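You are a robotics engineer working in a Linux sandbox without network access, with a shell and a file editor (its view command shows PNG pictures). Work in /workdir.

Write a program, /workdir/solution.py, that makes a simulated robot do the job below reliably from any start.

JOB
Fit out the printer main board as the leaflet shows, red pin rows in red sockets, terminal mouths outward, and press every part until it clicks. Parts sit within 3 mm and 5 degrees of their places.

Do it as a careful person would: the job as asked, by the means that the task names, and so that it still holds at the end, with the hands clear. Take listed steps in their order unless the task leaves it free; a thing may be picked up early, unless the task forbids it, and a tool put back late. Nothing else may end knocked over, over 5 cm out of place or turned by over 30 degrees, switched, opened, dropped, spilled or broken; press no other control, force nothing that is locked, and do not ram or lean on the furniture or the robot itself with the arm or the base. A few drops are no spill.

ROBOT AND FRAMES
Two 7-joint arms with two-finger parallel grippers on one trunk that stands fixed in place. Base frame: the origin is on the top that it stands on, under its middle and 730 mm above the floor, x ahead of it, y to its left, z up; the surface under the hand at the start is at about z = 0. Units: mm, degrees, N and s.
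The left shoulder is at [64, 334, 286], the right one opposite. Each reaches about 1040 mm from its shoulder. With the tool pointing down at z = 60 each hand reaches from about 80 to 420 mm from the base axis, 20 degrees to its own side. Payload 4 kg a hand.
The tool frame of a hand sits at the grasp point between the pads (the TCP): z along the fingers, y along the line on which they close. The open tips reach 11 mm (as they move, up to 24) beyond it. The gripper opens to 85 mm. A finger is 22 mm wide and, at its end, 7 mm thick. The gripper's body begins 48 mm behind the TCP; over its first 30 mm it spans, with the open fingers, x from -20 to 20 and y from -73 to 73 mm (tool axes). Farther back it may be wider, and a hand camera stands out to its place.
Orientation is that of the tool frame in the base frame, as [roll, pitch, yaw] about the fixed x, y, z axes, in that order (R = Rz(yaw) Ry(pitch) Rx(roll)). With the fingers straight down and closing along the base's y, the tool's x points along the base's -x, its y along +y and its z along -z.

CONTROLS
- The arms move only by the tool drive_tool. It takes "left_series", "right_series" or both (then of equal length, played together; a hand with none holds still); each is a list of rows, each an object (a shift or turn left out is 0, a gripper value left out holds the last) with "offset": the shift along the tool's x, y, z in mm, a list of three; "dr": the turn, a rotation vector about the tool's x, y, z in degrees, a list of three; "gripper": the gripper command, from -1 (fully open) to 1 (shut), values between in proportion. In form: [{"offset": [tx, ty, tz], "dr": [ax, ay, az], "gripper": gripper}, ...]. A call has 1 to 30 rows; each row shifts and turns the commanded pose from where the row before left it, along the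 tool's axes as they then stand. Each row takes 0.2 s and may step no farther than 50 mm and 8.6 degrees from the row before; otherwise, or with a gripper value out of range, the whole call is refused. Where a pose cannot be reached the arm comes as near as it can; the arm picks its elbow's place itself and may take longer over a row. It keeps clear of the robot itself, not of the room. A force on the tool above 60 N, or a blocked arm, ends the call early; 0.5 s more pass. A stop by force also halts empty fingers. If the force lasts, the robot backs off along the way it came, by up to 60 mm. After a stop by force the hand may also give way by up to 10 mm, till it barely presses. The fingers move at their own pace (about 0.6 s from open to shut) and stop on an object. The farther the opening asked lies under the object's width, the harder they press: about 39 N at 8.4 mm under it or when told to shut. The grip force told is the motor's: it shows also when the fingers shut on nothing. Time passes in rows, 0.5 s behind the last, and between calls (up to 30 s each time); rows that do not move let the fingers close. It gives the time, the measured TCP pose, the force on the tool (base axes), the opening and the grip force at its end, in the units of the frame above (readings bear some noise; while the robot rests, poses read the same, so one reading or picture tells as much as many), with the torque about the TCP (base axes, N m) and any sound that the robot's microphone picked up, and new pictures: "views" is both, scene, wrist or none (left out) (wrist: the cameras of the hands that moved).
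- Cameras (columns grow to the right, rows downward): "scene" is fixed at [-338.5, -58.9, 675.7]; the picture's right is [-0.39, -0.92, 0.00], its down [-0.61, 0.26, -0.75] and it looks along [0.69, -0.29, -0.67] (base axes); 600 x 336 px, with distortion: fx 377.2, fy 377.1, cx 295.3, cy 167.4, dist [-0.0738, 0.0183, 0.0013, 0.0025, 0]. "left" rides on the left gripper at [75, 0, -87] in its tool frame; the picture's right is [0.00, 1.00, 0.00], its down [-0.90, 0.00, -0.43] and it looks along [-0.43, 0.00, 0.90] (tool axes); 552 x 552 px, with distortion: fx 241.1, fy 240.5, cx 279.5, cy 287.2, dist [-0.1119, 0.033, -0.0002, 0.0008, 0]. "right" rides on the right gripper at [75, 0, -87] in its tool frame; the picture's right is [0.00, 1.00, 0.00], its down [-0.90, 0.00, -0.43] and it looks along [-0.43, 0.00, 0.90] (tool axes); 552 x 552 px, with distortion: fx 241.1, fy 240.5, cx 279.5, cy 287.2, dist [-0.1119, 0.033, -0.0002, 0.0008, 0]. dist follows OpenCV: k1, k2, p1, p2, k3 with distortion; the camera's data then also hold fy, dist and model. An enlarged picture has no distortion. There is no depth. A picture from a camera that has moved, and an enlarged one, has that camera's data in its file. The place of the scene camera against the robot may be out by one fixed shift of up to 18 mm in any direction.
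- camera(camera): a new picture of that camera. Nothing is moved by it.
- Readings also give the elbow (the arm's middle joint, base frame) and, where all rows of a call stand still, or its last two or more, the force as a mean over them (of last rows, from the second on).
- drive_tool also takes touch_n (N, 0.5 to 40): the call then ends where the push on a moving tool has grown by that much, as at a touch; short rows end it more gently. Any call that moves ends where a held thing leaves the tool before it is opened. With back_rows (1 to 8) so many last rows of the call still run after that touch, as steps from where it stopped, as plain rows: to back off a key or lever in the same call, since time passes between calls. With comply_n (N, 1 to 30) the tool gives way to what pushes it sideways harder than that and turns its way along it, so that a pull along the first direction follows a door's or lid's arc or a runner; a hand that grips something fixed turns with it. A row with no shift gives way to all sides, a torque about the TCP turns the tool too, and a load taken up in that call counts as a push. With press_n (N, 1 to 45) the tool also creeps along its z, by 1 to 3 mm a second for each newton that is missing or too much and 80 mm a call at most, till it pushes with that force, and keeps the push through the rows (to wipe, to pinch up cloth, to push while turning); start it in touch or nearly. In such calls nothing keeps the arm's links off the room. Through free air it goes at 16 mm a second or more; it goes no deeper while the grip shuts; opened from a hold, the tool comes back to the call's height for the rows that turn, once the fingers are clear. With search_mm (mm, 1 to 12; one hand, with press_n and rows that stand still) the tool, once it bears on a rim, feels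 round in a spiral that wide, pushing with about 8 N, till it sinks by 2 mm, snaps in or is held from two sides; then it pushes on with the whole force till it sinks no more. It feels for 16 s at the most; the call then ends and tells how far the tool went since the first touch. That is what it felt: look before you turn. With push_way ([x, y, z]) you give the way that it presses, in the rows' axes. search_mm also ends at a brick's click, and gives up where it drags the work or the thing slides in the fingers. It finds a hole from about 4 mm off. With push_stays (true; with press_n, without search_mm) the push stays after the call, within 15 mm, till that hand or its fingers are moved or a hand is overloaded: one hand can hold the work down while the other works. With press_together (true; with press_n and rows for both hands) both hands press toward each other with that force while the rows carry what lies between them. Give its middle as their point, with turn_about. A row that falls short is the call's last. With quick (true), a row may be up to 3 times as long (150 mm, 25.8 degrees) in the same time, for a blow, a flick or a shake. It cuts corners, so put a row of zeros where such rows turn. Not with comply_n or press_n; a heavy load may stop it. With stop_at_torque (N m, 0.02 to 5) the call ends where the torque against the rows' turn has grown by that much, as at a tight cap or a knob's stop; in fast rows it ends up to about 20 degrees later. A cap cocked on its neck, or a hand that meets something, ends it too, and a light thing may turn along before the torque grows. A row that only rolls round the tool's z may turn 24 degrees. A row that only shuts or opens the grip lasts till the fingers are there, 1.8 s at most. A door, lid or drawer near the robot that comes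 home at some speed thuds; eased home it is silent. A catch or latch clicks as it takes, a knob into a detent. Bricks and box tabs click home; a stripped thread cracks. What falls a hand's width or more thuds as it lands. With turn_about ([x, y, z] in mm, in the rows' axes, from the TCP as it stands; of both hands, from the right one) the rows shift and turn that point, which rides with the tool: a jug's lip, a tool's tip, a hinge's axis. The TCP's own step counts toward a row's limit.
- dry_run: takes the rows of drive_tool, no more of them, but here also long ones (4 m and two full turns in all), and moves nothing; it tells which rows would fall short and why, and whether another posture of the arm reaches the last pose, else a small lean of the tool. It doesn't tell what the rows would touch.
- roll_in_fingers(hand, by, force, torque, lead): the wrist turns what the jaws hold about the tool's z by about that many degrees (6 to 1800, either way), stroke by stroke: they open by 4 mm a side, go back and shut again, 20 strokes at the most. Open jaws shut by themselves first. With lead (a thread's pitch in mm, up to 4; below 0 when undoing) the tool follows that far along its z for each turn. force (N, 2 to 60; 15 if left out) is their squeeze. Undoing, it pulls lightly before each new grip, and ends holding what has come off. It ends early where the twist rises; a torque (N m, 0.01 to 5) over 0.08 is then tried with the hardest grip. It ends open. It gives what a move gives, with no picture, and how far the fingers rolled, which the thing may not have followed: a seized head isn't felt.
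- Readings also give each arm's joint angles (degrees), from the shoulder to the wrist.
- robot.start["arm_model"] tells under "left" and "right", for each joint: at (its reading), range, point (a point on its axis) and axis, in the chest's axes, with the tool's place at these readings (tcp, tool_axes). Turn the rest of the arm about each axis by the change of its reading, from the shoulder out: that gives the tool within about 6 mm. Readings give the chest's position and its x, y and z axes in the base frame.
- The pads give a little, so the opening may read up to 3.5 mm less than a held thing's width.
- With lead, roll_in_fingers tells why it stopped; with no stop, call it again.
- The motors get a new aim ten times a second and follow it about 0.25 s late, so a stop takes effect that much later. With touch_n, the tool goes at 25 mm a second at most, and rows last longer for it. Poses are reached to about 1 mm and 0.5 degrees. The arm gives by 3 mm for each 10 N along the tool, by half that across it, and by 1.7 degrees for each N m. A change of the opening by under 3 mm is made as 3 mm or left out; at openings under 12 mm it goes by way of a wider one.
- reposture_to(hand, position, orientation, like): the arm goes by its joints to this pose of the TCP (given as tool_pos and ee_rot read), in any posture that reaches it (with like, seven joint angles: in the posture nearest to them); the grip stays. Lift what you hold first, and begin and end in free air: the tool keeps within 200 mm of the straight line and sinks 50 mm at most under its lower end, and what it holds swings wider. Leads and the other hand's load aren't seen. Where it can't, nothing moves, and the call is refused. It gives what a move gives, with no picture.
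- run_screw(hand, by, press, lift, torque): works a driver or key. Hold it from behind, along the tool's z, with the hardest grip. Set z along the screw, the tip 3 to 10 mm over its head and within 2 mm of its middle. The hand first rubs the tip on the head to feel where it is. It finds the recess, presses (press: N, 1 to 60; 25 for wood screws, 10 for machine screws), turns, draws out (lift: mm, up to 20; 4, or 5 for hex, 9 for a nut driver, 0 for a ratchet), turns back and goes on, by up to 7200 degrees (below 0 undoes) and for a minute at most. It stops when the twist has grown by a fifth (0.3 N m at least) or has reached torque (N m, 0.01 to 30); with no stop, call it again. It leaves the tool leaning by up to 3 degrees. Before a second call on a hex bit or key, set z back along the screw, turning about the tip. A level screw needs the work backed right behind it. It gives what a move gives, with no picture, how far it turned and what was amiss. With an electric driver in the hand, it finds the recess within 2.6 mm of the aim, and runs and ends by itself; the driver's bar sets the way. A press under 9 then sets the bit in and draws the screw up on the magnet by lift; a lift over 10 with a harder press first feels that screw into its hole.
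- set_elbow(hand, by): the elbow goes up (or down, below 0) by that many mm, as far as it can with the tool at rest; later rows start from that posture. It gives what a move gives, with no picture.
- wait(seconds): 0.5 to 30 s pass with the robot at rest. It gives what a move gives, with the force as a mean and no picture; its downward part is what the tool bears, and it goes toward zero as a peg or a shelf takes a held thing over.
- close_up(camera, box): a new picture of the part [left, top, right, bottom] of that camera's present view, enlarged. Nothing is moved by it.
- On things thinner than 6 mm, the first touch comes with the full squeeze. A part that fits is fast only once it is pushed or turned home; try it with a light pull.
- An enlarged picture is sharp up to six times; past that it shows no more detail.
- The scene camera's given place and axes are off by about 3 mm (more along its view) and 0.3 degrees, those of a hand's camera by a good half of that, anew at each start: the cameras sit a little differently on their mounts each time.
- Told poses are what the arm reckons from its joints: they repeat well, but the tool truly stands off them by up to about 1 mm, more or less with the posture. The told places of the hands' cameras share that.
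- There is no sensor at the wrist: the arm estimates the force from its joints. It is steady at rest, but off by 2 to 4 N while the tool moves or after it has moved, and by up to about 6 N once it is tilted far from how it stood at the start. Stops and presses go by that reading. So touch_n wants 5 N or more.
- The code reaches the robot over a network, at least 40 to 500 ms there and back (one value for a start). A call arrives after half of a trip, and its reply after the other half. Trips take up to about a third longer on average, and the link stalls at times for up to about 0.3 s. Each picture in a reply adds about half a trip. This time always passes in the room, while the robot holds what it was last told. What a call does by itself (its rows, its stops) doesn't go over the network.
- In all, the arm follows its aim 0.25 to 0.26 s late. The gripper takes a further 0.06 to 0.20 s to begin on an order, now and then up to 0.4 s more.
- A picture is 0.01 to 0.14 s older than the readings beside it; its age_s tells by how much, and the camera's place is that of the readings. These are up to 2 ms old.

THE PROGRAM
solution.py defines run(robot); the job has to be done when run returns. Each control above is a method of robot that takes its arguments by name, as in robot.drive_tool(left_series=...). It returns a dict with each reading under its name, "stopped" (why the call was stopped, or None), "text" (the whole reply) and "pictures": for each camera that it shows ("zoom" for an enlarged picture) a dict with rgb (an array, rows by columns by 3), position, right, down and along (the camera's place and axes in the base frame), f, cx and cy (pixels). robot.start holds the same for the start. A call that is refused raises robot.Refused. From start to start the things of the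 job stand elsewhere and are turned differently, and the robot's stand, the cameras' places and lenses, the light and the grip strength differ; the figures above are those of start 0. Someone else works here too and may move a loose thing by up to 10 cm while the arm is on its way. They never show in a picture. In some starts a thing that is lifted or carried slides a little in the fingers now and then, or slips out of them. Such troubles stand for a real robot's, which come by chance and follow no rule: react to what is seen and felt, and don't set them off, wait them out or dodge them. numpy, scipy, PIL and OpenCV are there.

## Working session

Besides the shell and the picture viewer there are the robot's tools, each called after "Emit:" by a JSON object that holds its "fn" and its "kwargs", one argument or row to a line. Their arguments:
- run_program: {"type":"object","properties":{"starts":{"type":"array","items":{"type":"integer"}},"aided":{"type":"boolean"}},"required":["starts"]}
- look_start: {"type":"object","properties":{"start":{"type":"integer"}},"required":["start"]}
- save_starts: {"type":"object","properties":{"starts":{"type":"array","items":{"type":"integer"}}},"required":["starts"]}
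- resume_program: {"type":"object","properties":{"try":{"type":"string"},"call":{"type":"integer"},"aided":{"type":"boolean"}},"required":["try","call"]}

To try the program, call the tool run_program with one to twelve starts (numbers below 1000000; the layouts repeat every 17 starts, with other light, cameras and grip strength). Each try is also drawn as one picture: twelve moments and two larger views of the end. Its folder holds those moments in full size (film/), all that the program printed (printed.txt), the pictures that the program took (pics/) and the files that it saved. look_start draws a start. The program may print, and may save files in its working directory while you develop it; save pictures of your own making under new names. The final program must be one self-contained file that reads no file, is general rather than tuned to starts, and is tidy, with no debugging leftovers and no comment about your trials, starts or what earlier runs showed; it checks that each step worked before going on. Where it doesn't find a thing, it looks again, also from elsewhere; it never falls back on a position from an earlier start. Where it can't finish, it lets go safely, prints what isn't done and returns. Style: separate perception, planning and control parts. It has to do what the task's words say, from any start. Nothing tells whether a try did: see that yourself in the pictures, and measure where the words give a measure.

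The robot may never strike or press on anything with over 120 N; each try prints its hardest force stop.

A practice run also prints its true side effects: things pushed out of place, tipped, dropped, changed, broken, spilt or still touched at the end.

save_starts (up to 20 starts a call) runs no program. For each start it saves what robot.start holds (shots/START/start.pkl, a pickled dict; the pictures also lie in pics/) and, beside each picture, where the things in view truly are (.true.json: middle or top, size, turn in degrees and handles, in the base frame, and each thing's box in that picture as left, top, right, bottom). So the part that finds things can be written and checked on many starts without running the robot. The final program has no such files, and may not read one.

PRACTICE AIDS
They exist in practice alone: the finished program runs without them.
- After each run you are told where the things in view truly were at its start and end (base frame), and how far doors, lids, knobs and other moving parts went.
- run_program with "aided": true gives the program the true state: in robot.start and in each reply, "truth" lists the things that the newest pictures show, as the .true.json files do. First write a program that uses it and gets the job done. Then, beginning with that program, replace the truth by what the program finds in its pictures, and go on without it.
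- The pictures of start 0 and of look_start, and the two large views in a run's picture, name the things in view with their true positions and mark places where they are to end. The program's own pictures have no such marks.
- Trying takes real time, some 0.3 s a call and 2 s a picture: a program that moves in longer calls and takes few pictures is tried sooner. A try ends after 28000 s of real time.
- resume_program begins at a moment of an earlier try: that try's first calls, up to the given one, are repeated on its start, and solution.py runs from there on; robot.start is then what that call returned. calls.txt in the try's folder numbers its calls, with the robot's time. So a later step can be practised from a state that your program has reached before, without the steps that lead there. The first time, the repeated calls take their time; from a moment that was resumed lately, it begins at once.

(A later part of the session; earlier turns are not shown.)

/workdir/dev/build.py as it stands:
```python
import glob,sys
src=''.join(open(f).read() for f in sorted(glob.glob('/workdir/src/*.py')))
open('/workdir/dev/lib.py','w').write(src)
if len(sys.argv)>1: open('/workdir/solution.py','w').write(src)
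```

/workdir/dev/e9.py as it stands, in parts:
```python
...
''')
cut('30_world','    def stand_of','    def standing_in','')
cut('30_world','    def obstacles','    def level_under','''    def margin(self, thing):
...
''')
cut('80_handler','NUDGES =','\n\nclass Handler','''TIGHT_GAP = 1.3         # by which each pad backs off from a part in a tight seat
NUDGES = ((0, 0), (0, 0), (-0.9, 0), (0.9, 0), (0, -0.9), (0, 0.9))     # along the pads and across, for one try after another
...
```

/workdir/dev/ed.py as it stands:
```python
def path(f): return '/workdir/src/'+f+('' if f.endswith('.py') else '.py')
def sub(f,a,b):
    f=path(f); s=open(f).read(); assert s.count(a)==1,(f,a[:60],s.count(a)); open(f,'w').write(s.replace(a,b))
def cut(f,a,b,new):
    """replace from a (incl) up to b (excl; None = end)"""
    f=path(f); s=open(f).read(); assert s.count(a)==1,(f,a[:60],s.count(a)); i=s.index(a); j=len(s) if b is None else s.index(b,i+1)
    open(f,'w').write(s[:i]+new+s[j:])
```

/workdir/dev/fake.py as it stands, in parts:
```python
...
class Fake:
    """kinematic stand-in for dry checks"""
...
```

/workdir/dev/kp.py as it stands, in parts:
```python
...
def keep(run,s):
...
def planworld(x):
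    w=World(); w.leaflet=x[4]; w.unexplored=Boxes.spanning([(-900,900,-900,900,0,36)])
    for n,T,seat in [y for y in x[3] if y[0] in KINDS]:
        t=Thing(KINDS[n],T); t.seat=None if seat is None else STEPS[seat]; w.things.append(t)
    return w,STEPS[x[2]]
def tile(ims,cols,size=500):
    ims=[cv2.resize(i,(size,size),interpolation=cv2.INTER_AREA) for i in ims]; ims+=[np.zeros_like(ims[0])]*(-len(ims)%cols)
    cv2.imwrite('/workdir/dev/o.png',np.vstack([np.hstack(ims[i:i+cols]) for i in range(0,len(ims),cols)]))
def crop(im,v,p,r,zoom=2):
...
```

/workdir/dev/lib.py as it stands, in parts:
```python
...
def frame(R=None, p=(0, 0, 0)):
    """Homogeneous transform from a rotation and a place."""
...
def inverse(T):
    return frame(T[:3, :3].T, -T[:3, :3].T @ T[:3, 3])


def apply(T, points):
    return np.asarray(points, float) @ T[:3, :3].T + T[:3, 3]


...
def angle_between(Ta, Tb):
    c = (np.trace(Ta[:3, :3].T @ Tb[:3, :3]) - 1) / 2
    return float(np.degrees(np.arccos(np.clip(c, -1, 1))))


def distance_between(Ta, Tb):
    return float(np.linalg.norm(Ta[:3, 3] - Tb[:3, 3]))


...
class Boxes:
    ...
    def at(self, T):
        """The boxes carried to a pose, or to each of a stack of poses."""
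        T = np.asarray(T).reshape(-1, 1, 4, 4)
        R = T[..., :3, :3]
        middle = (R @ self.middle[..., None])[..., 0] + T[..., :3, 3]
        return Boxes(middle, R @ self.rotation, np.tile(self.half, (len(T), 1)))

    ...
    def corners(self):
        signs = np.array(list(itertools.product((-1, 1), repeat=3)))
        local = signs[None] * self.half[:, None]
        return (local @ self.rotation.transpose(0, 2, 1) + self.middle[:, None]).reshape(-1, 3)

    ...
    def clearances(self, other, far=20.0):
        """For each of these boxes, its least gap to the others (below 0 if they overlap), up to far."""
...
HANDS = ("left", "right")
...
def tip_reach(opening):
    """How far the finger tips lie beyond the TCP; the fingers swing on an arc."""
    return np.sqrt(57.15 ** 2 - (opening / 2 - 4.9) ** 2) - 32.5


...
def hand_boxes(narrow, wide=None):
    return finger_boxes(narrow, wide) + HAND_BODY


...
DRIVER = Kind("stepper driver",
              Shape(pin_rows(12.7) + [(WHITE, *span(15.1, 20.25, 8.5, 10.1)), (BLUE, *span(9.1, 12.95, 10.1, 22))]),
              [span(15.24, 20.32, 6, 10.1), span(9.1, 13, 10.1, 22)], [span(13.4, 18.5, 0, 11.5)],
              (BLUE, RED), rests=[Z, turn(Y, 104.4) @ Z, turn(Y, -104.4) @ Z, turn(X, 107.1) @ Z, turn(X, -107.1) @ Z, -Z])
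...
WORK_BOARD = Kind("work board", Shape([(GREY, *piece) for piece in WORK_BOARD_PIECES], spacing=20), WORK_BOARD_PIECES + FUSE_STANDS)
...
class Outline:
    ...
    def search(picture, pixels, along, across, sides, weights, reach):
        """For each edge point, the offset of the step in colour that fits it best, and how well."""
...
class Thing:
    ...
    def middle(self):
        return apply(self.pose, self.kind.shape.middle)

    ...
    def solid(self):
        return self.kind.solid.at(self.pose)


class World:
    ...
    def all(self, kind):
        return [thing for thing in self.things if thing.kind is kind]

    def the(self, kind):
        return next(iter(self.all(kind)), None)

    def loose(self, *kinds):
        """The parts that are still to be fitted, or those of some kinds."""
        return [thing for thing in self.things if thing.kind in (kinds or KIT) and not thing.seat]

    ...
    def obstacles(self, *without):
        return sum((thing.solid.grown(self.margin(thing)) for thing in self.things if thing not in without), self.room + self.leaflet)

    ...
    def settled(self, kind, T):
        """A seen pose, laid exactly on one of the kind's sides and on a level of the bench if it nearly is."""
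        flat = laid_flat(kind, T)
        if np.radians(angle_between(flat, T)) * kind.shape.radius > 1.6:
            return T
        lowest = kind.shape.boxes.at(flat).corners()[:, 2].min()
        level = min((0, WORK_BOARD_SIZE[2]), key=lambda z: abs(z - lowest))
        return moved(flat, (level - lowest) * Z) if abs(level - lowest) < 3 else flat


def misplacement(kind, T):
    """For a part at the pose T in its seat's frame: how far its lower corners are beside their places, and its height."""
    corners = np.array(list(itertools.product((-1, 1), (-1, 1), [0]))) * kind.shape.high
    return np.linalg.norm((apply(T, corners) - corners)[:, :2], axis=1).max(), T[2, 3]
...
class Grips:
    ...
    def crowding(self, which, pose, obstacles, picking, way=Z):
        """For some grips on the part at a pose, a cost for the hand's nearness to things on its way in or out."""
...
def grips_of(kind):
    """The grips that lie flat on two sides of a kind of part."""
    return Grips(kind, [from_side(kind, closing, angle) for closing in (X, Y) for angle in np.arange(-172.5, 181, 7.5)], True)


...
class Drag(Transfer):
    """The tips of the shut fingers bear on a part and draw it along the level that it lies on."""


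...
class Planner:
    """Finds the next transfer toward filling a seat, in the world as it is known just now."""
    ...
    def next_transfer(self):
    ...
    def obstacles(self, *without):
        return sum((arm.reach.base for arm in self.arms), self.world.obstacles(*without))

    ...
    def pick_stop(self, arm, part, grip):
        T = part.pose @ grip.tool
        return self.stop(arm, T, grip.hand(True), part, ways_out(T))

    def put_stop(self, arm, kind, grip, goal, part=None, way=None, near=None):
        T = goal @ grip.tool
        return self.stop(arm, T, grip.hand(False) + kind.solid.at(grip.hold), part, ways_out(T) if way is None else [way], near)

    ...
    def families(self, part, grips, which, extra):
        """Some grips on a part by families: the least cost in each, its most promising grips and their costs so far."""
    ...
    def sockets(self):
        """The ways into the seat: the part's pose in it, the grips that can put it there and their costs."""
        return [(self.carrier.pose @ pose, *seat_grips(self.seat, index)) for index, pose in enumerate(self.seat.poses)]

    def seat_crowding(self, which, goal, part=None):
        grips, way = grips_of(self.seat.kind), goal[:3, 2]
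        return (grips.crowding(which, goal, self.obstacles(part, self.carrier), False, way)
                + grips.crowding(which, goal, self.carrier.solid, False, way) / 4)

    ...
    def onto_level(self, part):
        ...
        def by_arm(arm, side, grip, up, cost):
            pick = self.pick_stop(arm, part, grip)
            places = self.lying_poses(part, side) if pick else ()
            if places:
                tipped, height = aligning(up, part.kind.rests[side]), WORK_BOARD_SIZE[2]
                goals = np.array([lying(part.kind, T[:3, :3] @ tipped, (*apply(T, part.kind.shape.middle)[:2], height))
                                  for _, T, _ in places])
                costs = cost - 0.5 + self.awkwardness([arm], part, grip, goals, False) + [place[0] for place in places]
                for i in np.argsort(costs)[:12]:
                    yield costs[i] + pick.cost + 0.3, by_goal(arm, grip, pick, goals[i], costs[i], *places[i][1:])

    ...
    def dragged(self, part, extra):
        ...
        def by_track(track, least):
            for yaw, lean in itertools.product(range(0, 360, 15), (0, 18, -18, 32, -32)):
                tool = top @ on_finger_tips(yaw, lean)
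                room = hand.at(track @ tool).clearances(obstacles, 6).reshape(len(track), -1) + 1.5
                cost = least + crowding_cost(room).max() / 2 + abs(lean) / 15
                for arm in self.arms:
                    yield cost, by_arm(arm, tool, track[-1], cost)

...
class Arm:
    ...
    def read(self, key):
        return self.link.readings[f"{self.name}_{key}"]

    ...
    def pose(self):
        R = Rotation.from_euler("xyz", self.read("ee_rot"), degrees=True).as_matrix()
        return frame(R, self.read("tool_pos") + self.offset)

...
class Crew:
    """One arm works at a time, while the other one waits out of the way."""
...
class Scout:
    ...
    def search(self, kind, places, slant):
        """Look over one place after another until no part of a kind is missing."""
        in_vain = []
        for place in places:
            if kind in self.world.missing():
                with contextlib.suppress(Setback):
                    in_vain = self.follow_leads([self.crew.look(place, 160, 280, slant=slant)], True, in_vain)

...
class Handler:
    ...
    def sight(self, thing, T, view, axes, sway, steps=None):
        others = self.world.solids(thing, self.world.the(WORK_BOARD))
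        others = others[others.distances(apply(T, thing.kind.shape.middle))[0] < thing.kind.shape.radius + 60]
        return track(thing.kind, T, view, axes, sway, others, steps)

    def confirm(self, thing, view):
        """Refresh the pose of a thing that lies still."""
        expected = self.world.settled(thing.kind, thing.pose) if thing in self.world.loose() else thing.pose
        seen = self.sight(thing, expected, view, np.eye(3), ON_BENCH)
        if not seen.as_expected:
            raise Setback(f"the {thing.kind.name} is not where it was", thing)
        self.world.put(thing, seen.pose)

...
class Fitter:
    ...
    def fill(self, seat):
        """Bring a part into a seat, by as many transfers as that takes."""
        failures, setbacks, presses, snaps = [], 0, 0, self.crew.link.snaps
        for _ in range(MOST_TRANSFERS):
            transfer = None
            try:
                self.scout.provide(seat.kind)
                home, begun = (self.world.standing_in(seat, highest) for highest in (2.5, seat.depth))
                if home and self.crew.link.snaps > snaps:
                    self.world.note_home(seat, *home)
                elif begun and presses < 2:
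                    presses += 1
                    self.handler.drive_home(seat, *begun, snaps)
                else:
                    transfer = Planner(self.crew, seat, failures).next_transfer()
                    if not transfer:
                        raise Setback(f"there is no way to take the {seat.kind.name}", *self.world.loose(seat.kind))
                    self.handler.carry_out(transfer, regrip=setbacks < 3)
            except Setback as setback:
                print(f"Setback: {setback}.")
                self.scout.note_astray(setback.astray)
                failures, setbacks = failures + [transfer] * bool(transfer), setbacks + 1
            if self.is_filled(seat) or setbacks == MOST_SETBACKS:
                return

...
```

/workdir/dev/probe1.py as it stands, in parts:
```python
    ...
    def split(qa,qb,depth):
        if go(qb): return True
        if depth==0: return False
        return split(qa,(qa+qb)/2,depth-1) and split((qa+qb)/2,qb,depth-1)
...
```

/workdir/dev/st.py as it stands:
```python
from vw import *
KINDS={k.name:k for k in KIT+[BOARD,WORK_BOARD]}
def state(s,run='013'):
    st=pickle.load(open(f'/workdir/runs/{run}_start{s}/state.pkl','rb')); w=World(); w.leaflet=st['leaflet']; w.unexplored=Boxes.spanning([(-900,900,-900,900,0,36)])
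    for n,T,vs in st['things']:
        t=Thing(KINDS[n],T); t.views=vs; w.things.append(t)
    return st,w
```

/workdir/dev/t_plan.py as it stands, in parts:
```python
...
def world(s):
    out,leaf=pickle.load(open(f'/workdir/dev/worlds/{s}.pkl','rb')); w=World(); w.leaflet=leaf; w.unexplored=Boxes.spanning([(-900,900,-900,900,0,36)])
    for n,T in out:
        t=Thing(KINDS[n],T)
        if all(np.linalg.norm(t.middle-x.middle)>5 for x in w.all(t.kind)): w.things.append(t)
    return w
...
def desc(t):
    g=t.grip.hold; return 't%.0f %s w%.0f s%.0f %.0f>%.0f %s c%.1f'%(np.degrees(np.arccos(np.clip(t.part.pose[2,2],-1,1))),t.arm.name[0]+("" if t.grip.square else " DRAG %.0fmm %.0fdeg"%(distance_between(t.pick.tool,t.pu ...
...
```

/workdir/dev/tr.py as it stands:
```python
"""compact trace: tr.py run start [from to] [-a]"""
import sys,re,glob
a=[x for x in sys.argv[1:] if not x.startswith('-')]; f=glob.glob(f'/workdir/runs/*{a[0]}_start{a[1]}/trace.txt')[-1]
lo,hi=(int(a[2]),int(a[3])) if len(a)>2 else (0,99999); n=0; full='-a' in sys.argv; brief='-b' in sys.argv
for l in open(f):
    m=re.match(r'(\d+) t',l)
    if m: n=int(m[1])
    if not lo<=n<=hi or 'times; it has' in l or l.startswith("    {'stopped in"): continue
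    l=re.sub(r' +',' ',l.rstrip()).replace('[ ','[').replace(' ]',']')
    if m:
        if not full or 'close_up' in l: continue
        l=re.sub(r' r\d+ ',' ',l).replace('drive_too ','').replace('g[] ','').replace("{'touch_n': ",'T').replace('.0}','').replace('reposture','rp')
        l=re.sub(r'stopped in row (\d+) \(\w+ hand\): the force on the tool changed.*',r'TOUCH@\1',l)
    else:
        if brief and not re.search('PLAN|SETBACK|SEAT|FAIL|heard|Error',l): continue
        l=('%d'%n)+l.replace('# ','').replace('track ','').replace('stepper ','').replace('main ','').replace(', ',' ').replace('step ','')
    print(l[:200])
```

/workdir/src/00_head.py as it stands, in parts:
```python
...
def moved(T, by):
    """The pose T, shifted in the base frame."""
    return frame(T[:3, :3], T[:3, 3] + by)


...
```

```bash
cd /workdir/dev && python3 tr.py 022 1 22 60 -a | cut -c1-190; echo; python3 tr.py 022 4 1 14 -a | cut -c1-190; grep -A6 -- "--- 30$" ../runs/022_start1/texts.txt | cut -c1-250 | head -8
```

```text
22 red fuse m 0.99 s 0.77 [-0.09 0.03 0.53] [0.7 -0.2 0.2] err [0.18 1.08 0.13] tilt 87/87 pre [0.31 1.62 0.17] tilt 87/87
22 PLAN red fuse red fuse t87 r w19 s23 65>-23 board c12.7 [581. 21. 14.] 0s
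23 t44.4 rp r -> p[463.4 -430.7 140.4] F[-1.4 1.4 0.5] gap 26.0
24 t48.9 rp r -> p[424.4 -418.6 73.4] F[-1. -1. 0.6] gap 26.0
25 red fuse m 0.99 s 0.72 [-0.63 0.04 -0.28] [-0.2 0.0 0.2] err [-0.44 1.37 0.23] tilt 86/87 pre [0.18 1.08 0.17] tilt 87/87
26 t49.9 r 1 rows [0.56 -0.55 0.25] T9 -> p[424.5 -417.9 73.2] F[-1. -0.8 1.5] gap 26.0
27 t52.5 r 10 rows [-35.92 0.06 17.59] T9 -> p[424.6 -417.3 32.7] F[-0.5 -1.5 0.3] gap 26.0
28 t53.7 r 1 rows [0 0 0] g[1.0] -> p[424.6 -417.4 32.8] F[-0.4 -1.5 0.8] gap 19.2
29 t55.3 r 5 rows [35.54 -0.06 -17.4] -> p[424.2 -417.7 72.7] F[-0.5 -1.1 0.2] gap 19.2
30 t58.7 rp r -> p[346.8 -334.6 117.2] F[-0.3 0.7 1.6] gap 0.0 stopped (right hand): the held thing left the tool; the commanded pose is now the measured one
30 {'stopped (right hand)': 'the held thing left the tool; the commanded pose is now the measured one'}
30 SETBACK the right arm did not get to where it should
31 t59.5 r 1 rows [0 0 0] g[1.0] -> p[346.8 -334.8 117.2] F[-0.5 0.8 1.8] gap 0.0
32 t60.3 r 1 rows [0 0 0] g[1.0] -> p[346.8 -334.8 117.2] F[-0.4 0.7 1.8] gap 0.0
33 t61.5 r 1 rows [0 0 0] g[0.84] -> p[346.8 -334.8 117.2] F[-0.4 0.8 1.7] gap 8.0
33 SETBACK the right arm did not get to where it should
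34 t64.7 rp r -> p[319.7 -400.2 184.9] F[-0.8 -0.9 0.5] gap 8.0
36 t69.0 rp r -> p[417.3 -394. 88.4] F[-0.5 2.5 1.3] gap 8.0
38 t73.8 rp r -> p[425.7 -342.8 120.8] F[0.1 1.6 1.5] gap 8.0
39 t78.1 rp r -> p[332. -317.1 113.3] F[-0.4 -0.4 3.6] gap 8.0
40 rec red fuse 2 [458. 16. 16.] m 0.99 s 0.84 True err [-0.01 0.48 0.69] tilt 86/87
40 PLAN red fuse red fuse t87 l DRAG 12mm 40deg w0 s87 -0>-0 [481 6] c65.4 [459. 13. 14.] 4s
41 t84.1 l 1 rows [0 0 0] g[1.0] -> p[250.7 149.7 350.1] F[0.2 -0.4 2.] gap 0.0
42 t91.9 rp r -> p[230.2 -670.9 339.7] F[1.2 0.5 1.5] gap 8.0
43 t94.1 rp l -> p[294.4 186.1 336.1] F[-0.8 -0.5 0.8] gap 0.0
44 t98.2 rp l -> p[279.1 -4. 264.1] F[-1. -0.6 1.6] gap 0.0
45 t101.8 rp l -> p[336.4 -311.7 91.8] F[-0.5 0.6 1.6] gap 0.0
46 red fuse m 0.99 s 0.87 [-0.74 -0.06 -0.85] [-0.2 -0.3 0.3] err [-1.15 0.23 0.15] tilt 87/87 pre [-0.01 0.48 0.17] tilt 87/87
47 t102.8 l 1 rows [0.12 0.62 0.2] T9 -> p[337. -311.6 91.2] F[-0.1 0.1 1.2] gap 0.0
48 t105.8 l 12 rows [0.1 -0.26 44.] T9 -> p[335.7 -311.8 47.5] F[-2.6 0.4 0.7] gap 0.0
49 t108.8 l 12 rows [0.03 -0.07 12.] T6 -> p[335.8 -311.7 41.2] F[-1.5 0.5 2.4] gap 0.0 TOUCH@11
50 t110.9 l 7 rows [12.06 -0.47 -0.02] {'press_n': 7.0, 'push_way': [-0.0, -1.2246467991473535e-16, 1.0000000000000002]} -> p[343.2 -321.5 40.2] F[-1.5 2. 5.9] gap 0.0
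51 t112.9 l 7 rows [0. 0. -50.51] -> p[343.1 -321.7 87.5] F[-2.3 0.1 0.9] gap 0.0
52 red fuse m 1.00 s 0.90 [-14.95 0.51 13.13] [-0.5 37.5 -1.6] err [-0.8 0.44 0.33] tilt 87/87 pre [9.46 -9.8 0.17] tilt 87/87
52 SETBACK the red fuse did not come along with the finger tips
52 PLAN red fuse red fuse t87 l DRAG 12mm 20deg w0 s87 -0>-0 [478 6] c69.4 [459. 12. 14.] 6s
53 t121.6 rp l -> p[337. -312.4 91.2] F[-1.4 -0.2 1.9] gap 0.0
54 red fuse m 0.99 s 0.86 [-0.08 -0.03 -0.09] [-0.4 -0.2 0.2] err [-0.94 0.43 0.13] tilt 87/87 pre [-0.8 0.44 0.17] tilt 87/87
55 t122.7 l 1 rows [0. 0.17 0.21] T9 -> p[337. -312.4 91.4] F[-1.6 -0.3 1.7] gap 0.0
56 t125.7 l 12 rows [-0.03 0.29 44.] T9 -> p[336.2 -312.2 46.9] F[-1.2 -1.7 0.2] gap 0.0
57 t128.6 l 12 rows [-0.01 0.08 12.] T6 -> p[337.1 -312.4 41.] F[-2. -2. 1.6] gap 0.0 TOUCH@12
58 t130.2 l 5 rows [10.76 -5.72 0.03] {'press_n': 7.0, 'push_way': [-0.0, -1.2246467991473532e-16, 1.0]} -> p[345.5 -320.1 41.] F[-2.5 -0.1 4.6] gap 0.0
59 t132.3 l 7 rows [0. 0. -50.86] -> p[346.6 -320.4 89.2] F[1.8 1.2 1.2] gap 0.0
60 red fuse m 0.99 s 0.85 [-14.36 0.12 5.34] [-0.5 15.8 -1.4] err [-1.44 0.34 0.3] tilt 87/87 pre [9.08 -6.95 0.17] tilt 87/87
60 SETBACK the red fuse did not come along with the finger tips
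60 PLAN red fuse red fuse t87 l DRAG 12mm 20deg w0 s87 -0>-0 [480 6] c73.1 [460. 11. 14.] 4s

1 t2.5 l 9 rows [251.49 19.06 -30.2] -> p[290.5 -21.6 335.5] F[0. 0.6 -0.4] gap 85.1
1 PLAN red fuse red fuse t87 r DRAG 45mm 0deg w0 s87 -0>-0 [494 124] c66.0 [503. 71. 14.] 4s
2 t8.1 r 1 rows [0 0 0] g[1.0] -> p[403.1 -480. 351.3] F[0. 0.2 0.] gap 0.0
3 t12.7 rp l -> p[254.8 128.6 347.6] F[0.8 -0.3 -0.2] gap 85.1
4 t16.5 rp l -> p[259. 58.9 347.9] F[-0.3 -0.4 0.9] gap 85.1
5 t20.7 rp l -> p[250.4 150.4 350.5] F[0.5 -2.3 -0.8] gap 85.1
6 t31.8 rp r -> p[400.8 -308.4 71.6] F[0.7 0.4 1.5] gap 0.0
7 red fuse m 0.97 s 0.75 [0.31 0.19 0.11] [0.8 -0.5 0.1] err [0. -0.66 0.23] tilt 87/87 pre [-0. -0.41 0.17] tilt 87/87
8 t33.3 r 1 rows [-0.87 -0.32 0.06] T9 -> p[400.7 -308.6 71.6] F[0.6 0. 0.5] gap 0.0
9 t35.4 r 6 rows [-0.3 -0.17 24.] T9 -> p[400.4 -308.5 47.6] F[-2.8 0.9 0.6] gap 0.0
10 t38.2 r 12 rows [-0.15 -0.08 12.] T6 -> p[400.6 -308.8 41.] F[-1.6 0.4 1.5] gap 0.0 TOUCH@10
11 t42.9 r 19 rows [43.91 -11.8 0.24] {'press_n': 7.0, 'push_way': [-0.0, -1.2246467991473532e-16, 1.0]} -> p[422.8 -271.4 35.7] F[-4.1 -5.6 7.1] gap 0.0
12 t44.5 r 4 rows [0. 0. -30.83] -> p[423.7 -269. 64.7] F[-0.5 0.2 -1.4] gap 0.0
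13 red fuse m 0.07 s 0.02 FAIL [2.5 0.04 2.29] [0.1 -2.4 -0.1] err [21.42 34.66 0.33] tilt 87/87 pre [22.5 37.56 0.17] tilt 87/87
13 SETBACK the red fuse is not where it was
14 t47.7 rp r -> p[426.5 -268.2 196.9] F[-1. 2.8 -0.5] gap 0.0
--- 30
t: 58.7
left_tool_pos: [250.6, 149.8, 350.1]
left_ee_rot: [179.9, -0.2, -135.1]
left_contact_force: [0.2, -0.3, 1.9]
left_torque: [-0.07, 0.02, -0.05]
left_finger_gap: 85.3
```

```bash
cd /workdir/dev && export OMP_NUM_THREADS=1 && python3 - <<'E'
from t_plan import *
from kp import keep,planworld
print([t.middle.round() for t in world(13).all(DRIVER)])
for s,n in ((11,53),(16,34),(16,276)):
    x=[x for x in keep('022',s) if x[0]==n and x[1]=='plan'][0]; w,seat=planworld(x); c=Crew(Fake(s),w); p=w.loose(seat.kind)[0]
    S=w.settled(p.kind,p.pose); print(s,'tilt diff',angle_between(S,p.pose).round(2),'dz',(S-p.pose)[2,3].round(2),desc(Planner(c,seat).next_transfer()))
    p.pose=S; print('  settled',desc(Planner(c,seat).next_transfer()))
E
```

```text
[array([166.,  13.,  12.]), array([  25., -221.,    7.]), array([ 178., -262.,   19.]), array([ 304., -151.,   19.])]Traceback (most recent call last):
  File "<stdin>", line 6, in <module>
AttributeError: 'float' object has no attribute 'round'
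```

```bash
cd /workdir/dev && export OMP_NUM_THREADS=1 && for s in 2 11 15 4; do echo "== 021 $s"; python3 tr.py 021 $s -a | grep -A14 "DRAG" | grep "DRAG\|press_n\| fuse m" | awk '/DRAG/{print substr($0,1,110); n=0; next} /press_n/{n=1; sub(/.*->/,""); print "     ",$0; next} n==1{sub(/.*fuse m/,""); print "       ",substr($0,1,130); n=0}' | head -30; done; echo == 022 11; python3 tr.py 022 11 240 253 -a | grep "DRAG\|press_n\| fuse m" | cut -c1-170
python3 - <<'E'
from t_plan import *
from kp import keep,planworld
for s,n in ((11,53),(16,34),(16,276)):
    x=[x for x in keep('022',s) if x[0]==n and x[1]=='plan'][0]; w,seat=planworld(x); c=Crew(Fake(s),w); p=w.loose(seat.kind)[0]
    S=w.settled(p.kind,p.pose); print(s,'tilt diff %.2f dz %.2f'%(angle_between(S,p.pose),(S-p.pose)[2,3]),desc(Planner(c,seat).next_transfer()))
    p.pose=S; print('  settled',desc(Planner(c,seat).next_transfer()))
E
```

```text
== 021 2
3 PLAN yellow fuse yellow fuse t87 l DRAG 25mm 0deg w0 s93 -18>-18 [431 -150] c42.0 [458. -134. 2.] 6s
       p[207.8 -426.2 30.9] F[1.4 -2.9 7.] gap 0.0
         0.98 s 0.74 [1.12 0.05 -0.18] [0.4 0.1 1.3] err [-0.84 -1.5 0.14] tilt 87/87 pre [-1.61 -2.34 0.17] tilt 87/87
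== 021 11
3 PLAN yellow fuse yellow fuse t87 l DRAG 25mm 0deg w0 s84 -18>-18 [423 -153] c40.0 [416. -124. 2.] 4s
       p[183.9 -394.6 31.] F[2.1 1.1 7.2] gap 0.0
         0.97 s 0.69 [0.69 0.17 -0.3] [-0.6 -0.4 0.7] err [-0. -1.07 -0.11] tilt 87/87 pre [-0.68 -1.03 0.17] tilt 87/87
13 PLAN yellow fuse yellow fuse t87 l DRAG 3mm 0deg w0 s85 -18>-18 [421 -150] c39.4 [414. -149. 2.] 6s
       p[184.4 -392.2 31.2] F[-0.6 -2.5 5.6] gap 0.0
         0.98 s 0.70 [-0.12 0.04 -0.58] [-0.6 -0.1 -0.2] err [-0.39 -0.7 -0.29] tilt 88/87 pre [-0.48 -0.12 -0.11] tilt 87/87
21 PLAN yellow fuse yellow fuse t88 l DRAG 3mm 0deg w0 s85 -18>-18 [425 -149] c39.4 [413. -146. 2.] 7s
       p[187. -393.2 31.4] F[-2.4 -0.9 4.7] gap 0.0
         0.98 s 0.66 [-0.45 0.09 -1.84] [0.2 -0.0 -0.4] err [-0.29 -0.6 -0.42] tilt 88/87 pre [-0.57 1.28 -0.29] tilt 88/87
29 PLAN yellow fuse yellow fuse t88 l DRAG 3mm 0deg w0 s85 -18>-18 [425 -153] c39.5 [417. -146. 2.] 7s
       p[185.1 -396.1 31.2] F[1.3 0.1 6.7] gap 0.0
         0.98 s 0.71 [0.25 0.26 0.54] [-0.1 0.2 0.8] err [-0.06 -1.01 -0.67] tilt 88/87 pre [-0.11 -1.63 -0.42] tilt 88/87
37 PLAN yellow fuse yellow fuse t88 l DRAG 3mm 0deg w0 s85 -18>-18 [425 -149] c39.5 [416. -149. 1.] 9s
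       p[186.1 -393.7 31.6] F[-3.7 -0.3 4.3] gap 0.0
         0.98 s 0.72 [-0.43 0.21 0.36] [-0.1 -0.1 0.3] err [-1.33 -0.91 -0.87] tilt 88/87 pre [-0.77 -1.08 -0.67] tilt 88/87
45 PLAN yellow fuse yellow fuse t88 l DRAG 3mm 0deg w0 s85 -18>-18 [423 -152] c39.6 [415. -146. 1.] 5s
       p[184.5 -394.3 31.1] F[1. 1.7 5.8] gap 0.0
         0.98 s 0.73 [0.82 0.22 0.13] [-0.1 0.1 0.1] err [-0.43 -1.5 -1.13] tilt 88/87 pre [-1.14 -1.93 -0.87] tilt 88/87
53 PLAN yellow fuse yellow fuse t88 l DRAG 3mm 0deg w0 s86 -18>-18 [424 -149] c39.7 [414. -148. 1.] 6s
       p[186.7 -392.9 31.4] F[-3. -0.5 3.1] gap 0.0
         0.98 s 0.73 [0.29 0.24 -0.15] [0.1 -0.5 0.4] err [-1.37 -1.52 -1.36] tilt 88/87 pre [-1.61 -1.47 -1.13] tilt 88/87
61 PLAN yellow fuse yellow fuse t88 l DRAG 3mm 0deg w0 s86 -18>-18 [423 -151] c39.8 [416. -145. 1.] 7s
       p[185.2 -394.5 30.8] F[1.1 0.9 6.3] gap 0.0
         0.99 s 0.73 [0.71 0.04 -0.29] [-0.4 -0.0 -0.8] err [-1.43 -1.54 -1.49] tilt 88/87 pre [-2.19 -1.55 -1.36] tilt 88/87
69 PLAN yellow fuse yellow fuse t88 l DRAG 3mm 0deg w0 s86 -18>-18 [425 -148] c39.8 [415. -147. 1.] 7s
       p[187.1 -393.1 31.4] F[-0.9 -1.4 6.2] gap 0.0
         0.98 s 0.72 [-0.94 0.15 -0.4] [0.2 -0.5 0.5] err [-1.4 -1.28 -1.61] tilt 88/87 pre [-0.61 -0.52 -1.49] tilt 88/87
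77 PLAN yellow fuse yellow fuse t88 l DRAG 3mm 0deg w0 s86 -18>-18 [424 -152] c39.9 [416. -145. 0.] 8s
       p[185.2 -394.8 31.1] F[-1.2 -0.3 5.8] gap 0.0
         0.98 s 0.74 [1.05 0.22 -0.17] [0.1 -0.4 0.4] err [-1.25 -1.07 -1.85] tilt 88/87 pre [-2.22 -1.3 -1.61] tilt 88/87
== 021 15
3 PLAN red fuse red fuse t87 l DRAG 12mm 30deg w0 s87 -0>-0 [436 117] c45.5 [444. 124. 2.] 2s
       p[395.2 -213.5 29.9] F[1.4 -2.5 6.6] gap 0.0
         0.97 s 0.82 [-9.64 0.65 -9.18] [0.6 16.9 1.4] err [0.86 -0.49 0.19] tilt 87/87 pre [-4.32 10.14 0.17] tilt 87/87
13 PLAN red fuse red fuse t87 l DRAG 2mm 30deg w0 s87 -0>-0 [441 111] c44.4 [441. 121. 2.] 3s
       p[397. -220.6 29.9] F[-0.4 0.9 6.6] gap 0.0
         0.97 s 0.73 [-8.89 0.13 0.11] [0.5 22.9 1.1] err [-0.01 -0.43 0.19] tilt 87/87 pre [-4.58 2.18 0.19] tilt 87/87
21 PLAN red fuse red fuse t87 l DRAG 3mm 40deg w0 s87 -0>-0 [438 111] c44.1 [443. 121. 2.] 3s
       p[398.4 -220.4 30.1] F[-1.5 0.7 7.3] gap 0.0
         0.97 s 0.73 [-8.5 0.07 1.43] [0.8 23.1 0.3] err [0.23 -1.17 0.14] tilt 88/87 pre [-3.88 1.38 0.19] tilt 87/87
29 PLAN red fuse red fuse t88 l DRAG 3mm 20deg w0 s88 -0>-0 [438 110] c43.8 [442. 122. 2.] 2s
       p[398.7 -220.4 29.9] F[1. 2.5 6.3] gap 0.0
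         0.95 s 0.71 [-7.94 -0.14 0.92] [-0.4 16.3 0.6] err [0.34 -1.05 0.11] tilt 88/87 pre [-4.22 1.68 0.14] tilt 88/87
37 PLAN red fuse red fuse t88 l DRAG 3mm 20deg w0 s88 -0>-0 [438 110] c47.4 [442. 121. 2.] 3s
       p[399.1 -221.2 29.9] F[0.5 1.2 6.1] gap 0.0
         0.95 s 0.70 [-6.5 -0.13 1.74] [-0.3 16.6 0.2] err [0.72 -0.54 0.1] tilt 87/87 pre [-3.05 0.9 0.11] tilt 88/87
45 PLAN red fuse red fuse t87 l DRAG 3mm 20deg w0 s87 -0>-0 [443 110] c51.2 [441. 121. 2.] 3s
       p[401.9 -224. 29.9] F[-0.2 2.6 5.8] gap 0.0
         0.94 s 0.76 [-3.84 0.03 -0.2] [0.4 4.5 -0.3] err [0.79 -0.44 0.09] tilt 88/87 pre [-1.29 1.87 0.1] tilt 87/87
== 021 4
1 PLAN red fuse red fuse t87 r DRAG 25mm 0deg w0 s87 -0>-0 [499 104] c39.5 [503. 71. 14.] 5s
       p[414.3 -285.8 37.2] F[-0.1 -0.7 0.7] gap 0.0
         0.23 s 0.08 FAIL [-2.71 -0.02 -1.62] [-0.2 16.5 0.6] err [15.27 22.18 0.09] tilt 86/87 pre [13.5 21.24 0.17] tilt 87/87
23 PLAN red fuse red fuse t87 r DRAG 25mm 0deg w0 s87 -0>-0 [493 99] c43.5 [503. 70. 14.] 7s
       p[404. -281.5 39.4] F[-1.6 2.7 3.6] gap 0.0
         0.27 s 0.00 FAIL [0.0 0.0 0.0] [0.0 0.0 0.0] err [5.55 25.97 0.17] tilt 87/87 pre [5.55 25.97 0.17] tilt 87/87
== 022 11
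240 red fuse m 0.99 s 0.91 [-0.19 -0.0 0.17] [0.7 -0.3 0.1] err [0.02 -0.23 0.07] tilt 87/87 pre [-0.05 -0.51 0.17] tilt 87/87
240 PLAN yellow fuse yellow fuse t87 l DRAG 25mm 0deg w0 s84 -18>-18 [423 -153] c66.2 [416. -124. 2.] 4s
247 yellow fuse m 0.93 s 0.69 [-0.46 0.47 -0.72] [0.3 -0.2 1.3] err [-0.74 -0.8 -0.28] tilt 86/87 pre [-0.53 0.04 0.17] tilt 87/87
251 t444.2 l 10 rows [-23.35 3.37 7.87] {'press_n': 7.0, 'push_way': [0.30901699437494745, -1.2246467991473532e-16, 0.9510565162951536]} -> p[184. -393.5 31.1] F[0.8 1.8 
253 yellow fuse m 0.97 s 0.70 [2.26 0.2 -1.68] [0.1 -0.1 0.0] err [0.02 -0.76 -0.1] tilt 86/87 pre [-2.68 -0.03 0.17] tilt 87/87
11 tilt diff 0.00 dz -0.00 t87 r w19 s82 5>-2 [590 -40] c25.9
  settled t87 l w19 s23 64>-23 board c16.2
16 tilt diff 0.00 dz 0.02 t87 r w19 s82 -5>2 [590  -1] c26.2
  settled t87 l w19 s23 64>-15 board c16.8
16 tilt diff 0.12 dz -0.11 t87 l w19 s82 5>-2 [349  65] c26.0
  settled t87 l w19 s23 64>-15 board c17.0
```

```bash
cd /workdir/dev && export OMP_NUM_THREADS=1 && cat > t38.py <<'E'
from t_plan import *
from kp import keep,planworld
np.set_printoptions(precision=3,suppress=True,linewidth=170)
for s,n in ((11,53),(16,34),(16,276)):
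    x=[x for x in keep('022',s) if x[0]==n and x[1]=='plan'][0]; w,seat=planworld(x); c=Crew(Fake(s),w); p=w.loose(seat.kind)[0]
    S=w.settled(p.kind,p.pose); print(s,p.pose[2],S[2])
    for T in (p.pose,S):
        p.pose=T; P=Planner(c,seat); g=grips_of(p.kind)
        for goal,allowed,extra in P.sockets():
            for least,which,costs in P.families(p,g,allowed,extra):
                if g.slants[which[0]]<25:
                    a=g.crowding(which,p.pose,P.obstacles(p),True); b=P.seat_crowding(which,goal,p); i=(costs+a+b).argmin(); gr=g[which[i]]
                    pk=[P.pick_stop(arm,p,gr) for arm in P.arms]
                    pt=[k and P.put_stop(arm,p.kind,gr,goal,p,goal[:3,2],k.posture) for arm,k in zip(P.arms,pk)]
                    if any(pk): print('  least %.1f'%least,len(which),apply(gr.tool,[(x,0,tip_reach(gr.width)) for x in (-11,11)])[:,1:].round(1).tolist(),'%.1f %.1f %.1f'%(costs[i],a[i],b[i]),[bool(k) for k in pk],[bool(k) for k in pt])
        print()
E
python3 t38.py
```

```text
11 [-0.     0.999  0.048 13.615] [ 0.     0.998  0.059 13.611]
  least 10.8 4 [[-1.0, 15.9], [19.3, 7.4]] 13.1 inf 0.7 [True, False] [True, False]
  least 14.4 1 [[-1.0, 15.9], [19.3, 7.4]] 13.6 inf inf [True, False] [False, False]

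  least 10.6 4 [[-1.0, 15.9], [19.3, 7.4]] 13.0 1.8 0.7 [True, False] [True, False]
  least 14.3 1 [[-1.0, 15.9], [19.3, 7.4]] 13.5 1.8 inf [True, False] [False, False]

16 [ 0.005 -0.999  0.05  13.591] [-0.    -0.998  0.059 13.611]
  least 14.4 1 [[1.0, 15.9], [-19.3, 7.5]] 13.5 inf 0.7 [True, False] [True, False]
  least 10.8 4 [[1.1, 10.5], [-19.3, 2.1]] 13.4 inf 0.7 [True, False] [False, False]

  least 14.3 1 [[1.0, 15.9], [-19.3, 7.5]] 13.5 1.8 0.7 [True, False] [True, False]
  least 10.5 4 [[1.0, 15.9], [-19.3, 7.5]] 13.0 1.8 0.7 [True, False] [False, False]

16 [-0.007  0.999  0.05  13.724] [-0.     0.998  0.059 13.611]
  least 10.8 4 [[-1.0, 15.9], [19.3, 7.4]] 13.1 inf inf [True, False] [False, False]
  least 14.4 1 [[-1.0, 15.9], [19.3, 7.4]] 13.5 inf 0.7 [True, False] [True, False]

  least 10.6 4 [[-1.0, 15.9], [19.3, 7.4]] 13.0 1.8 inf [True, False] [False, False]
  least 14.3 1 [[-1.0, 15.9], [19.3, 7.4]] 13.5 1.8 0.7 [True, False] [True, False]
```

```bash
cd /workdir/dev && export OMP_NUM_THREADS=1 && python3 - <<'E'
from ed import *
sub('80_handler','''        expected = self.world.settled(thing.kind, thing.pose) if thing in self.world.loose() else thing.pose
        seen = self.sight(thing, expected, view, np.eye(3), ON_BENCH)
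''','''        seen = self.sight(thing, thing.pose, view, np.eye(3), ON_BENCH)
''')
sub('30_world','''        return moved(flat, (level - lowest) * Z) if abs(level - lowest) < 3 else flat
''','''        return moved(flat, (level - lowest) * Z) if abs(level - lowest) < 3 else flat

    def settle(self):
        for part in self.loose():
            part.pose = self.settled(part.kind, part.pose)
''')
sub('90_job','''                    transfer = Planner(''','''                    self.world.settle()
                    transfer = Planner(''')
sub('55_plan','(0, 18, -18, 32, -32)','(12, -12, 20, -20, 32, -32)')
sub('55_plan','''    """The tips of the shut fingers bear on a part and draw it along the level that it lies on."""''','''    """The shut fingers bear on a part with the edge of their pads, and draw it along the level that it lies on."""''')
sub('55_plan','''                for i in np.argsort(costs)[:12]:
                    yield costs[i] + pick.cost + 0.3,''','''                costs[np.linalg.norm(apply(goals, part.kind.solid.corners()) - part.solid.corners(), axis=-1).max(axis=1) < 12] = np.inf
                for i in np.argsort(costs)[:12]:
                    yield costs[i] + pick.cost + 0.3,''')
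E
grep -n "def apply" -A4 ../src/00_head.py; grep -n "def angle_between" -A4 ../src/00_head.py; python3 tr.py 022 13 -a | cut -c1-130 | grep -v "close_up" | sed -n 1,200p | grep -n "rp \|PLAN" | head -70; ls ../runs/022_start13 ../runs/022_start13/film
```

```text
55:def apply(T, points):
56-    return np.asarray(points, float) @ T[:3, :3].T + T[:3, 3]
57-
58-
59-def moved(T, by):
64:def angle_between(Ta, Tb):
65-    c = (np.trace(Ta[:3, :3].T @ Tb[:3, :3]) - 1) / 2
66-    return float(np.degrees(np.arccos(np.clip(c, -1, 1))))
67-
68-
4:3 PLAN red fuse red fuse t87 l w19 s82 4>-2 [389 -38] c26.2 [395. -40. 14.] 1s
6:5 t10.0 rp r -> p[230.3 -670.1 339.8] F[-0.7 -0.3 -1.] gap 85.3
7:6 t20.2 rp l -> p[249.4 -306.9 77.7] F[0.4 0. -0.4] gap 25.6
13:12 t30.5 rp l -> p[244.8 -293.7 77.8] F[-0.6 0. -2.2] gap 19.1
21:19 PLAN red fuse red fuse t88 l w19 s38 50>-31 board c15.2 [380. -33. 14.] 0s
22:20 t43.8 rp l -> p[240.9 -285.1 90.] F[-0.2 0. -1.8] gap 26.0
23:21 t47.3 rp l -> p[238.2 -275.7 89.9] F[-1.1 -1.4 -2.8] gap 26.0
24:22 t48.2 rp l -> p[238.8 -276.5 76.6] F[-1.3 -2.2 -2.6] gap 26.0
30:28 t57.2 rp l -> p[236.3 -320. 89.9] F[-1.7 -1.3 -2.4] gap 19.1
31:29 t59.4 rp l -> p[232.9 -363.3 89.7] F[-1.4 -0.4 -2.6] gap 19.1
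32:30 t63.8 rp l -> p[227.4 -450.1 85.8] F[-1.3 -1.3 -1.] gap 19.1
50:43 PLAN yellow fuse yellow fuse t87 l w19 s82 4>-2 [390 22] c26.6 [398. 56. 14.] 2s
51:44 t86.7 rp l -> p[318.1 -244.7 89.8] F[-0.3 0.4 -0.2] gap 26.0
52:45 t87.5 rp l -> p[318.7 -244.7 77.7] F[-1. 1.6 -1.9] gap 26.0
58:51 t100.9 rp l -> p[287. -251.5 77.8] F[-0.5 0.8 -1.6] gap 19.1
66:58 PLAN yellow fuse yellow fuse t88 r w19 s30 58>-23 board c16.0 [380. 27. 14.] 0s
68:60 t116.4 rp l -> p[258.2 49.4 282.] F[-0.6 1.3 -0.7] gap 26.0
69:61 t118.4 rp l -> p[254.3 99. 316.] F[-0.8 -0.3 -1.2] gap 26.0
70:62 t121.6 rp l -> p[240.1 32.6 329.7] F[-0.9 0.1 -2.2] gap 26.0
71:63 t123.8 rp l -> p[249. 149.1 349.5] F[-0.5 0.4 -1.1] gap 26.0
72:64 t127.0 rp r -> p[255.8 -459.9 232.5] F[-0.4 -1.3 1.8] gap 25.2
73:65 t134.3 rp r -> p[341. -136.7 252.] F[-0.2 1.9 1.1] gap 25.2
74:66 t137.5 rp r -> p[279.9 -231.1 74.7] F[-1.2 -0.6 2.7] gap 25.2
81:72 t148.9 rp r -> p[281.7 -366.6 81.6] F[-0.6 1. 0.7] gap 19.1
82:73 t153.7 rp r -> p[248.5 -467. 90.1] F[0.9 2.3 -0.5] gap 19.1
83:74 t154.6 rp r -> p[247.6 -467.3 79.6] F[0.7 2.4 1.] gap 19.1
100:87 t174.3 rp r -> p[255.8 -652.6 307.6] F[-2.6 -0.4 1.8] gap 27.9
101:88 t178.6 rp r -> p[229.6 -670.3 339.9] F[0.5 0.9 -0.9] gap 27.9
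../runs/022_start13:
calls.txt
film
film.png
keep.pkl
pics
printed.txt
solution.py
texts.txt
trace.txt

../runs/022_start13/film:
00_0s.png
01_20s.png
02_34s.png
03_47s.png
04_59s.png
05_71s.png
06_92s.png
07_107s.png
08_124s.png
09_142s.png
10_162s.png
11_179s.png
```

View /workdir/runs/022_start13/film.png

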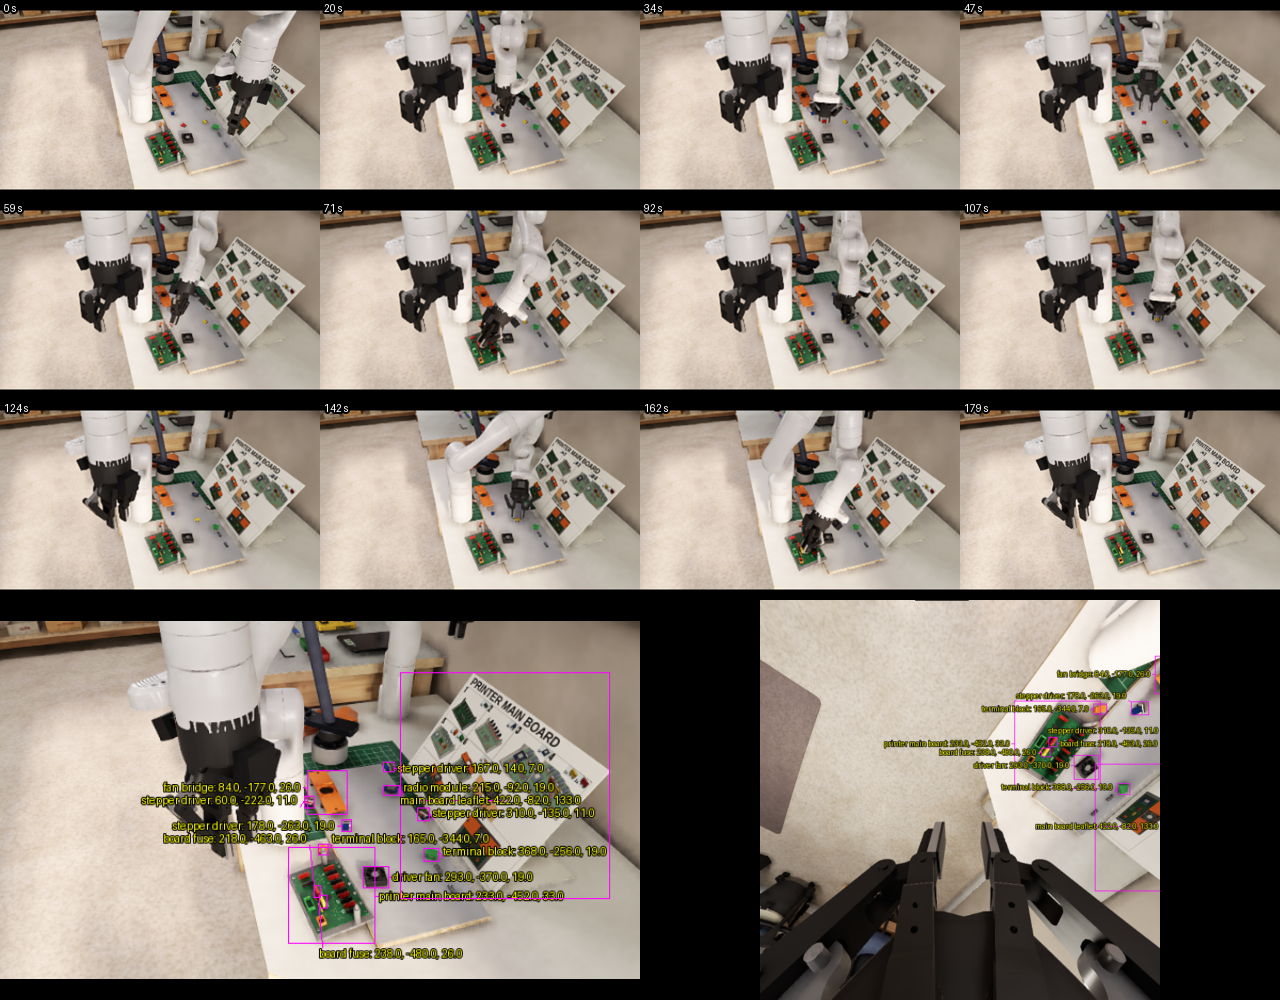

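```bash
cd /workdir/dev && export OMP_NUM_THREADS=1 && python3 - <<'E'
from ed import *
sub('55_plan','''                costs[np.linalg.norm(apply(goals, part.kind.solid.corners()) - part.solid.corners(), axis=-1).max(axis=1) < 12] = np.inf
''','''                costs[[distance_between(goal, part.pose) < 15 and angle_between(goal, part.pose) < 20 for goal in goals]] = np.inf
''')
E
cd .. && python3 dev/build.py && cd dev && python3 - <<'E'
from t_plan import *
from kp import keep,planworld
import re
x=[x for x in keep('022',13) if x[0]==58 and x[1]=='plan'][0]; w,seat=planworld(x)
d=min(w.all(DRIVER),key=lambda t:np.linalg.norm(t.middle-(303,-151,19)))
print(apply(inverse(w.the(WORK_BOARD).pose),d.middle))
txt=open('../runs/022_start13/texts.txt').read().split('--- ')[1:]
for blk in txt:
    n=int(blk.split()[0])
    for h in HANDS:
        m=re.search(h+r'_tool_pos: (\[.*\])',blk); r=re.search(h+r'_ee_rot: (\[.*\])',blk)
        if not m: continue
        T=frame(Rotation.from_euler('xyz',eval(r[1]),degrees=True).as_matrix(),eval(m[1]))
        c=hand_boxes(25).at(T).clearances(d.solid,40)
        if c.min()<25: print(n,h,c.argmin(),c.min().round(1))
E
grep -n "truth\|stepper" ../runs/022_start13/texts.txt | head -3; ls ../runs/022_start13/pics | head
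```

```text
[-30.15 102.17  19.14]
69 right 9 13.8
70 right 9 14.1
000_left.json
000_left.png
000_right.json
000_right.png
000_scene.json
000_scene.png
009_zoom.json
009_zoom.png
016_zoom.json
016_zoom.png
```

```bash
cd /workdir/runs/022_start13/film && python3 - <<'E'
import cv2,glob,numpy as np
ims=[]
for f in sorted(glob.glob('*.png')):
    im=cv2.imread(f); h,w=im.shape[:2]; k=w/640
    c=im[int(130*k):int(250*k),int(360*k):int(480*k)]; c=cv2.resize(c,(300,300),interpolation=cv2.INTER_CUBIC); cv2.putText(c,f,(4,16),0,0.5,(0,0,255),1); ims.append(c)
print(im.shape)
cv2.imwrite('/workdir/dev/o.png',np.vstack([np.hstack(ims[i:i+4]) for i in (0,4,8)]))
E
```

```text
(400, 640, 3)
```

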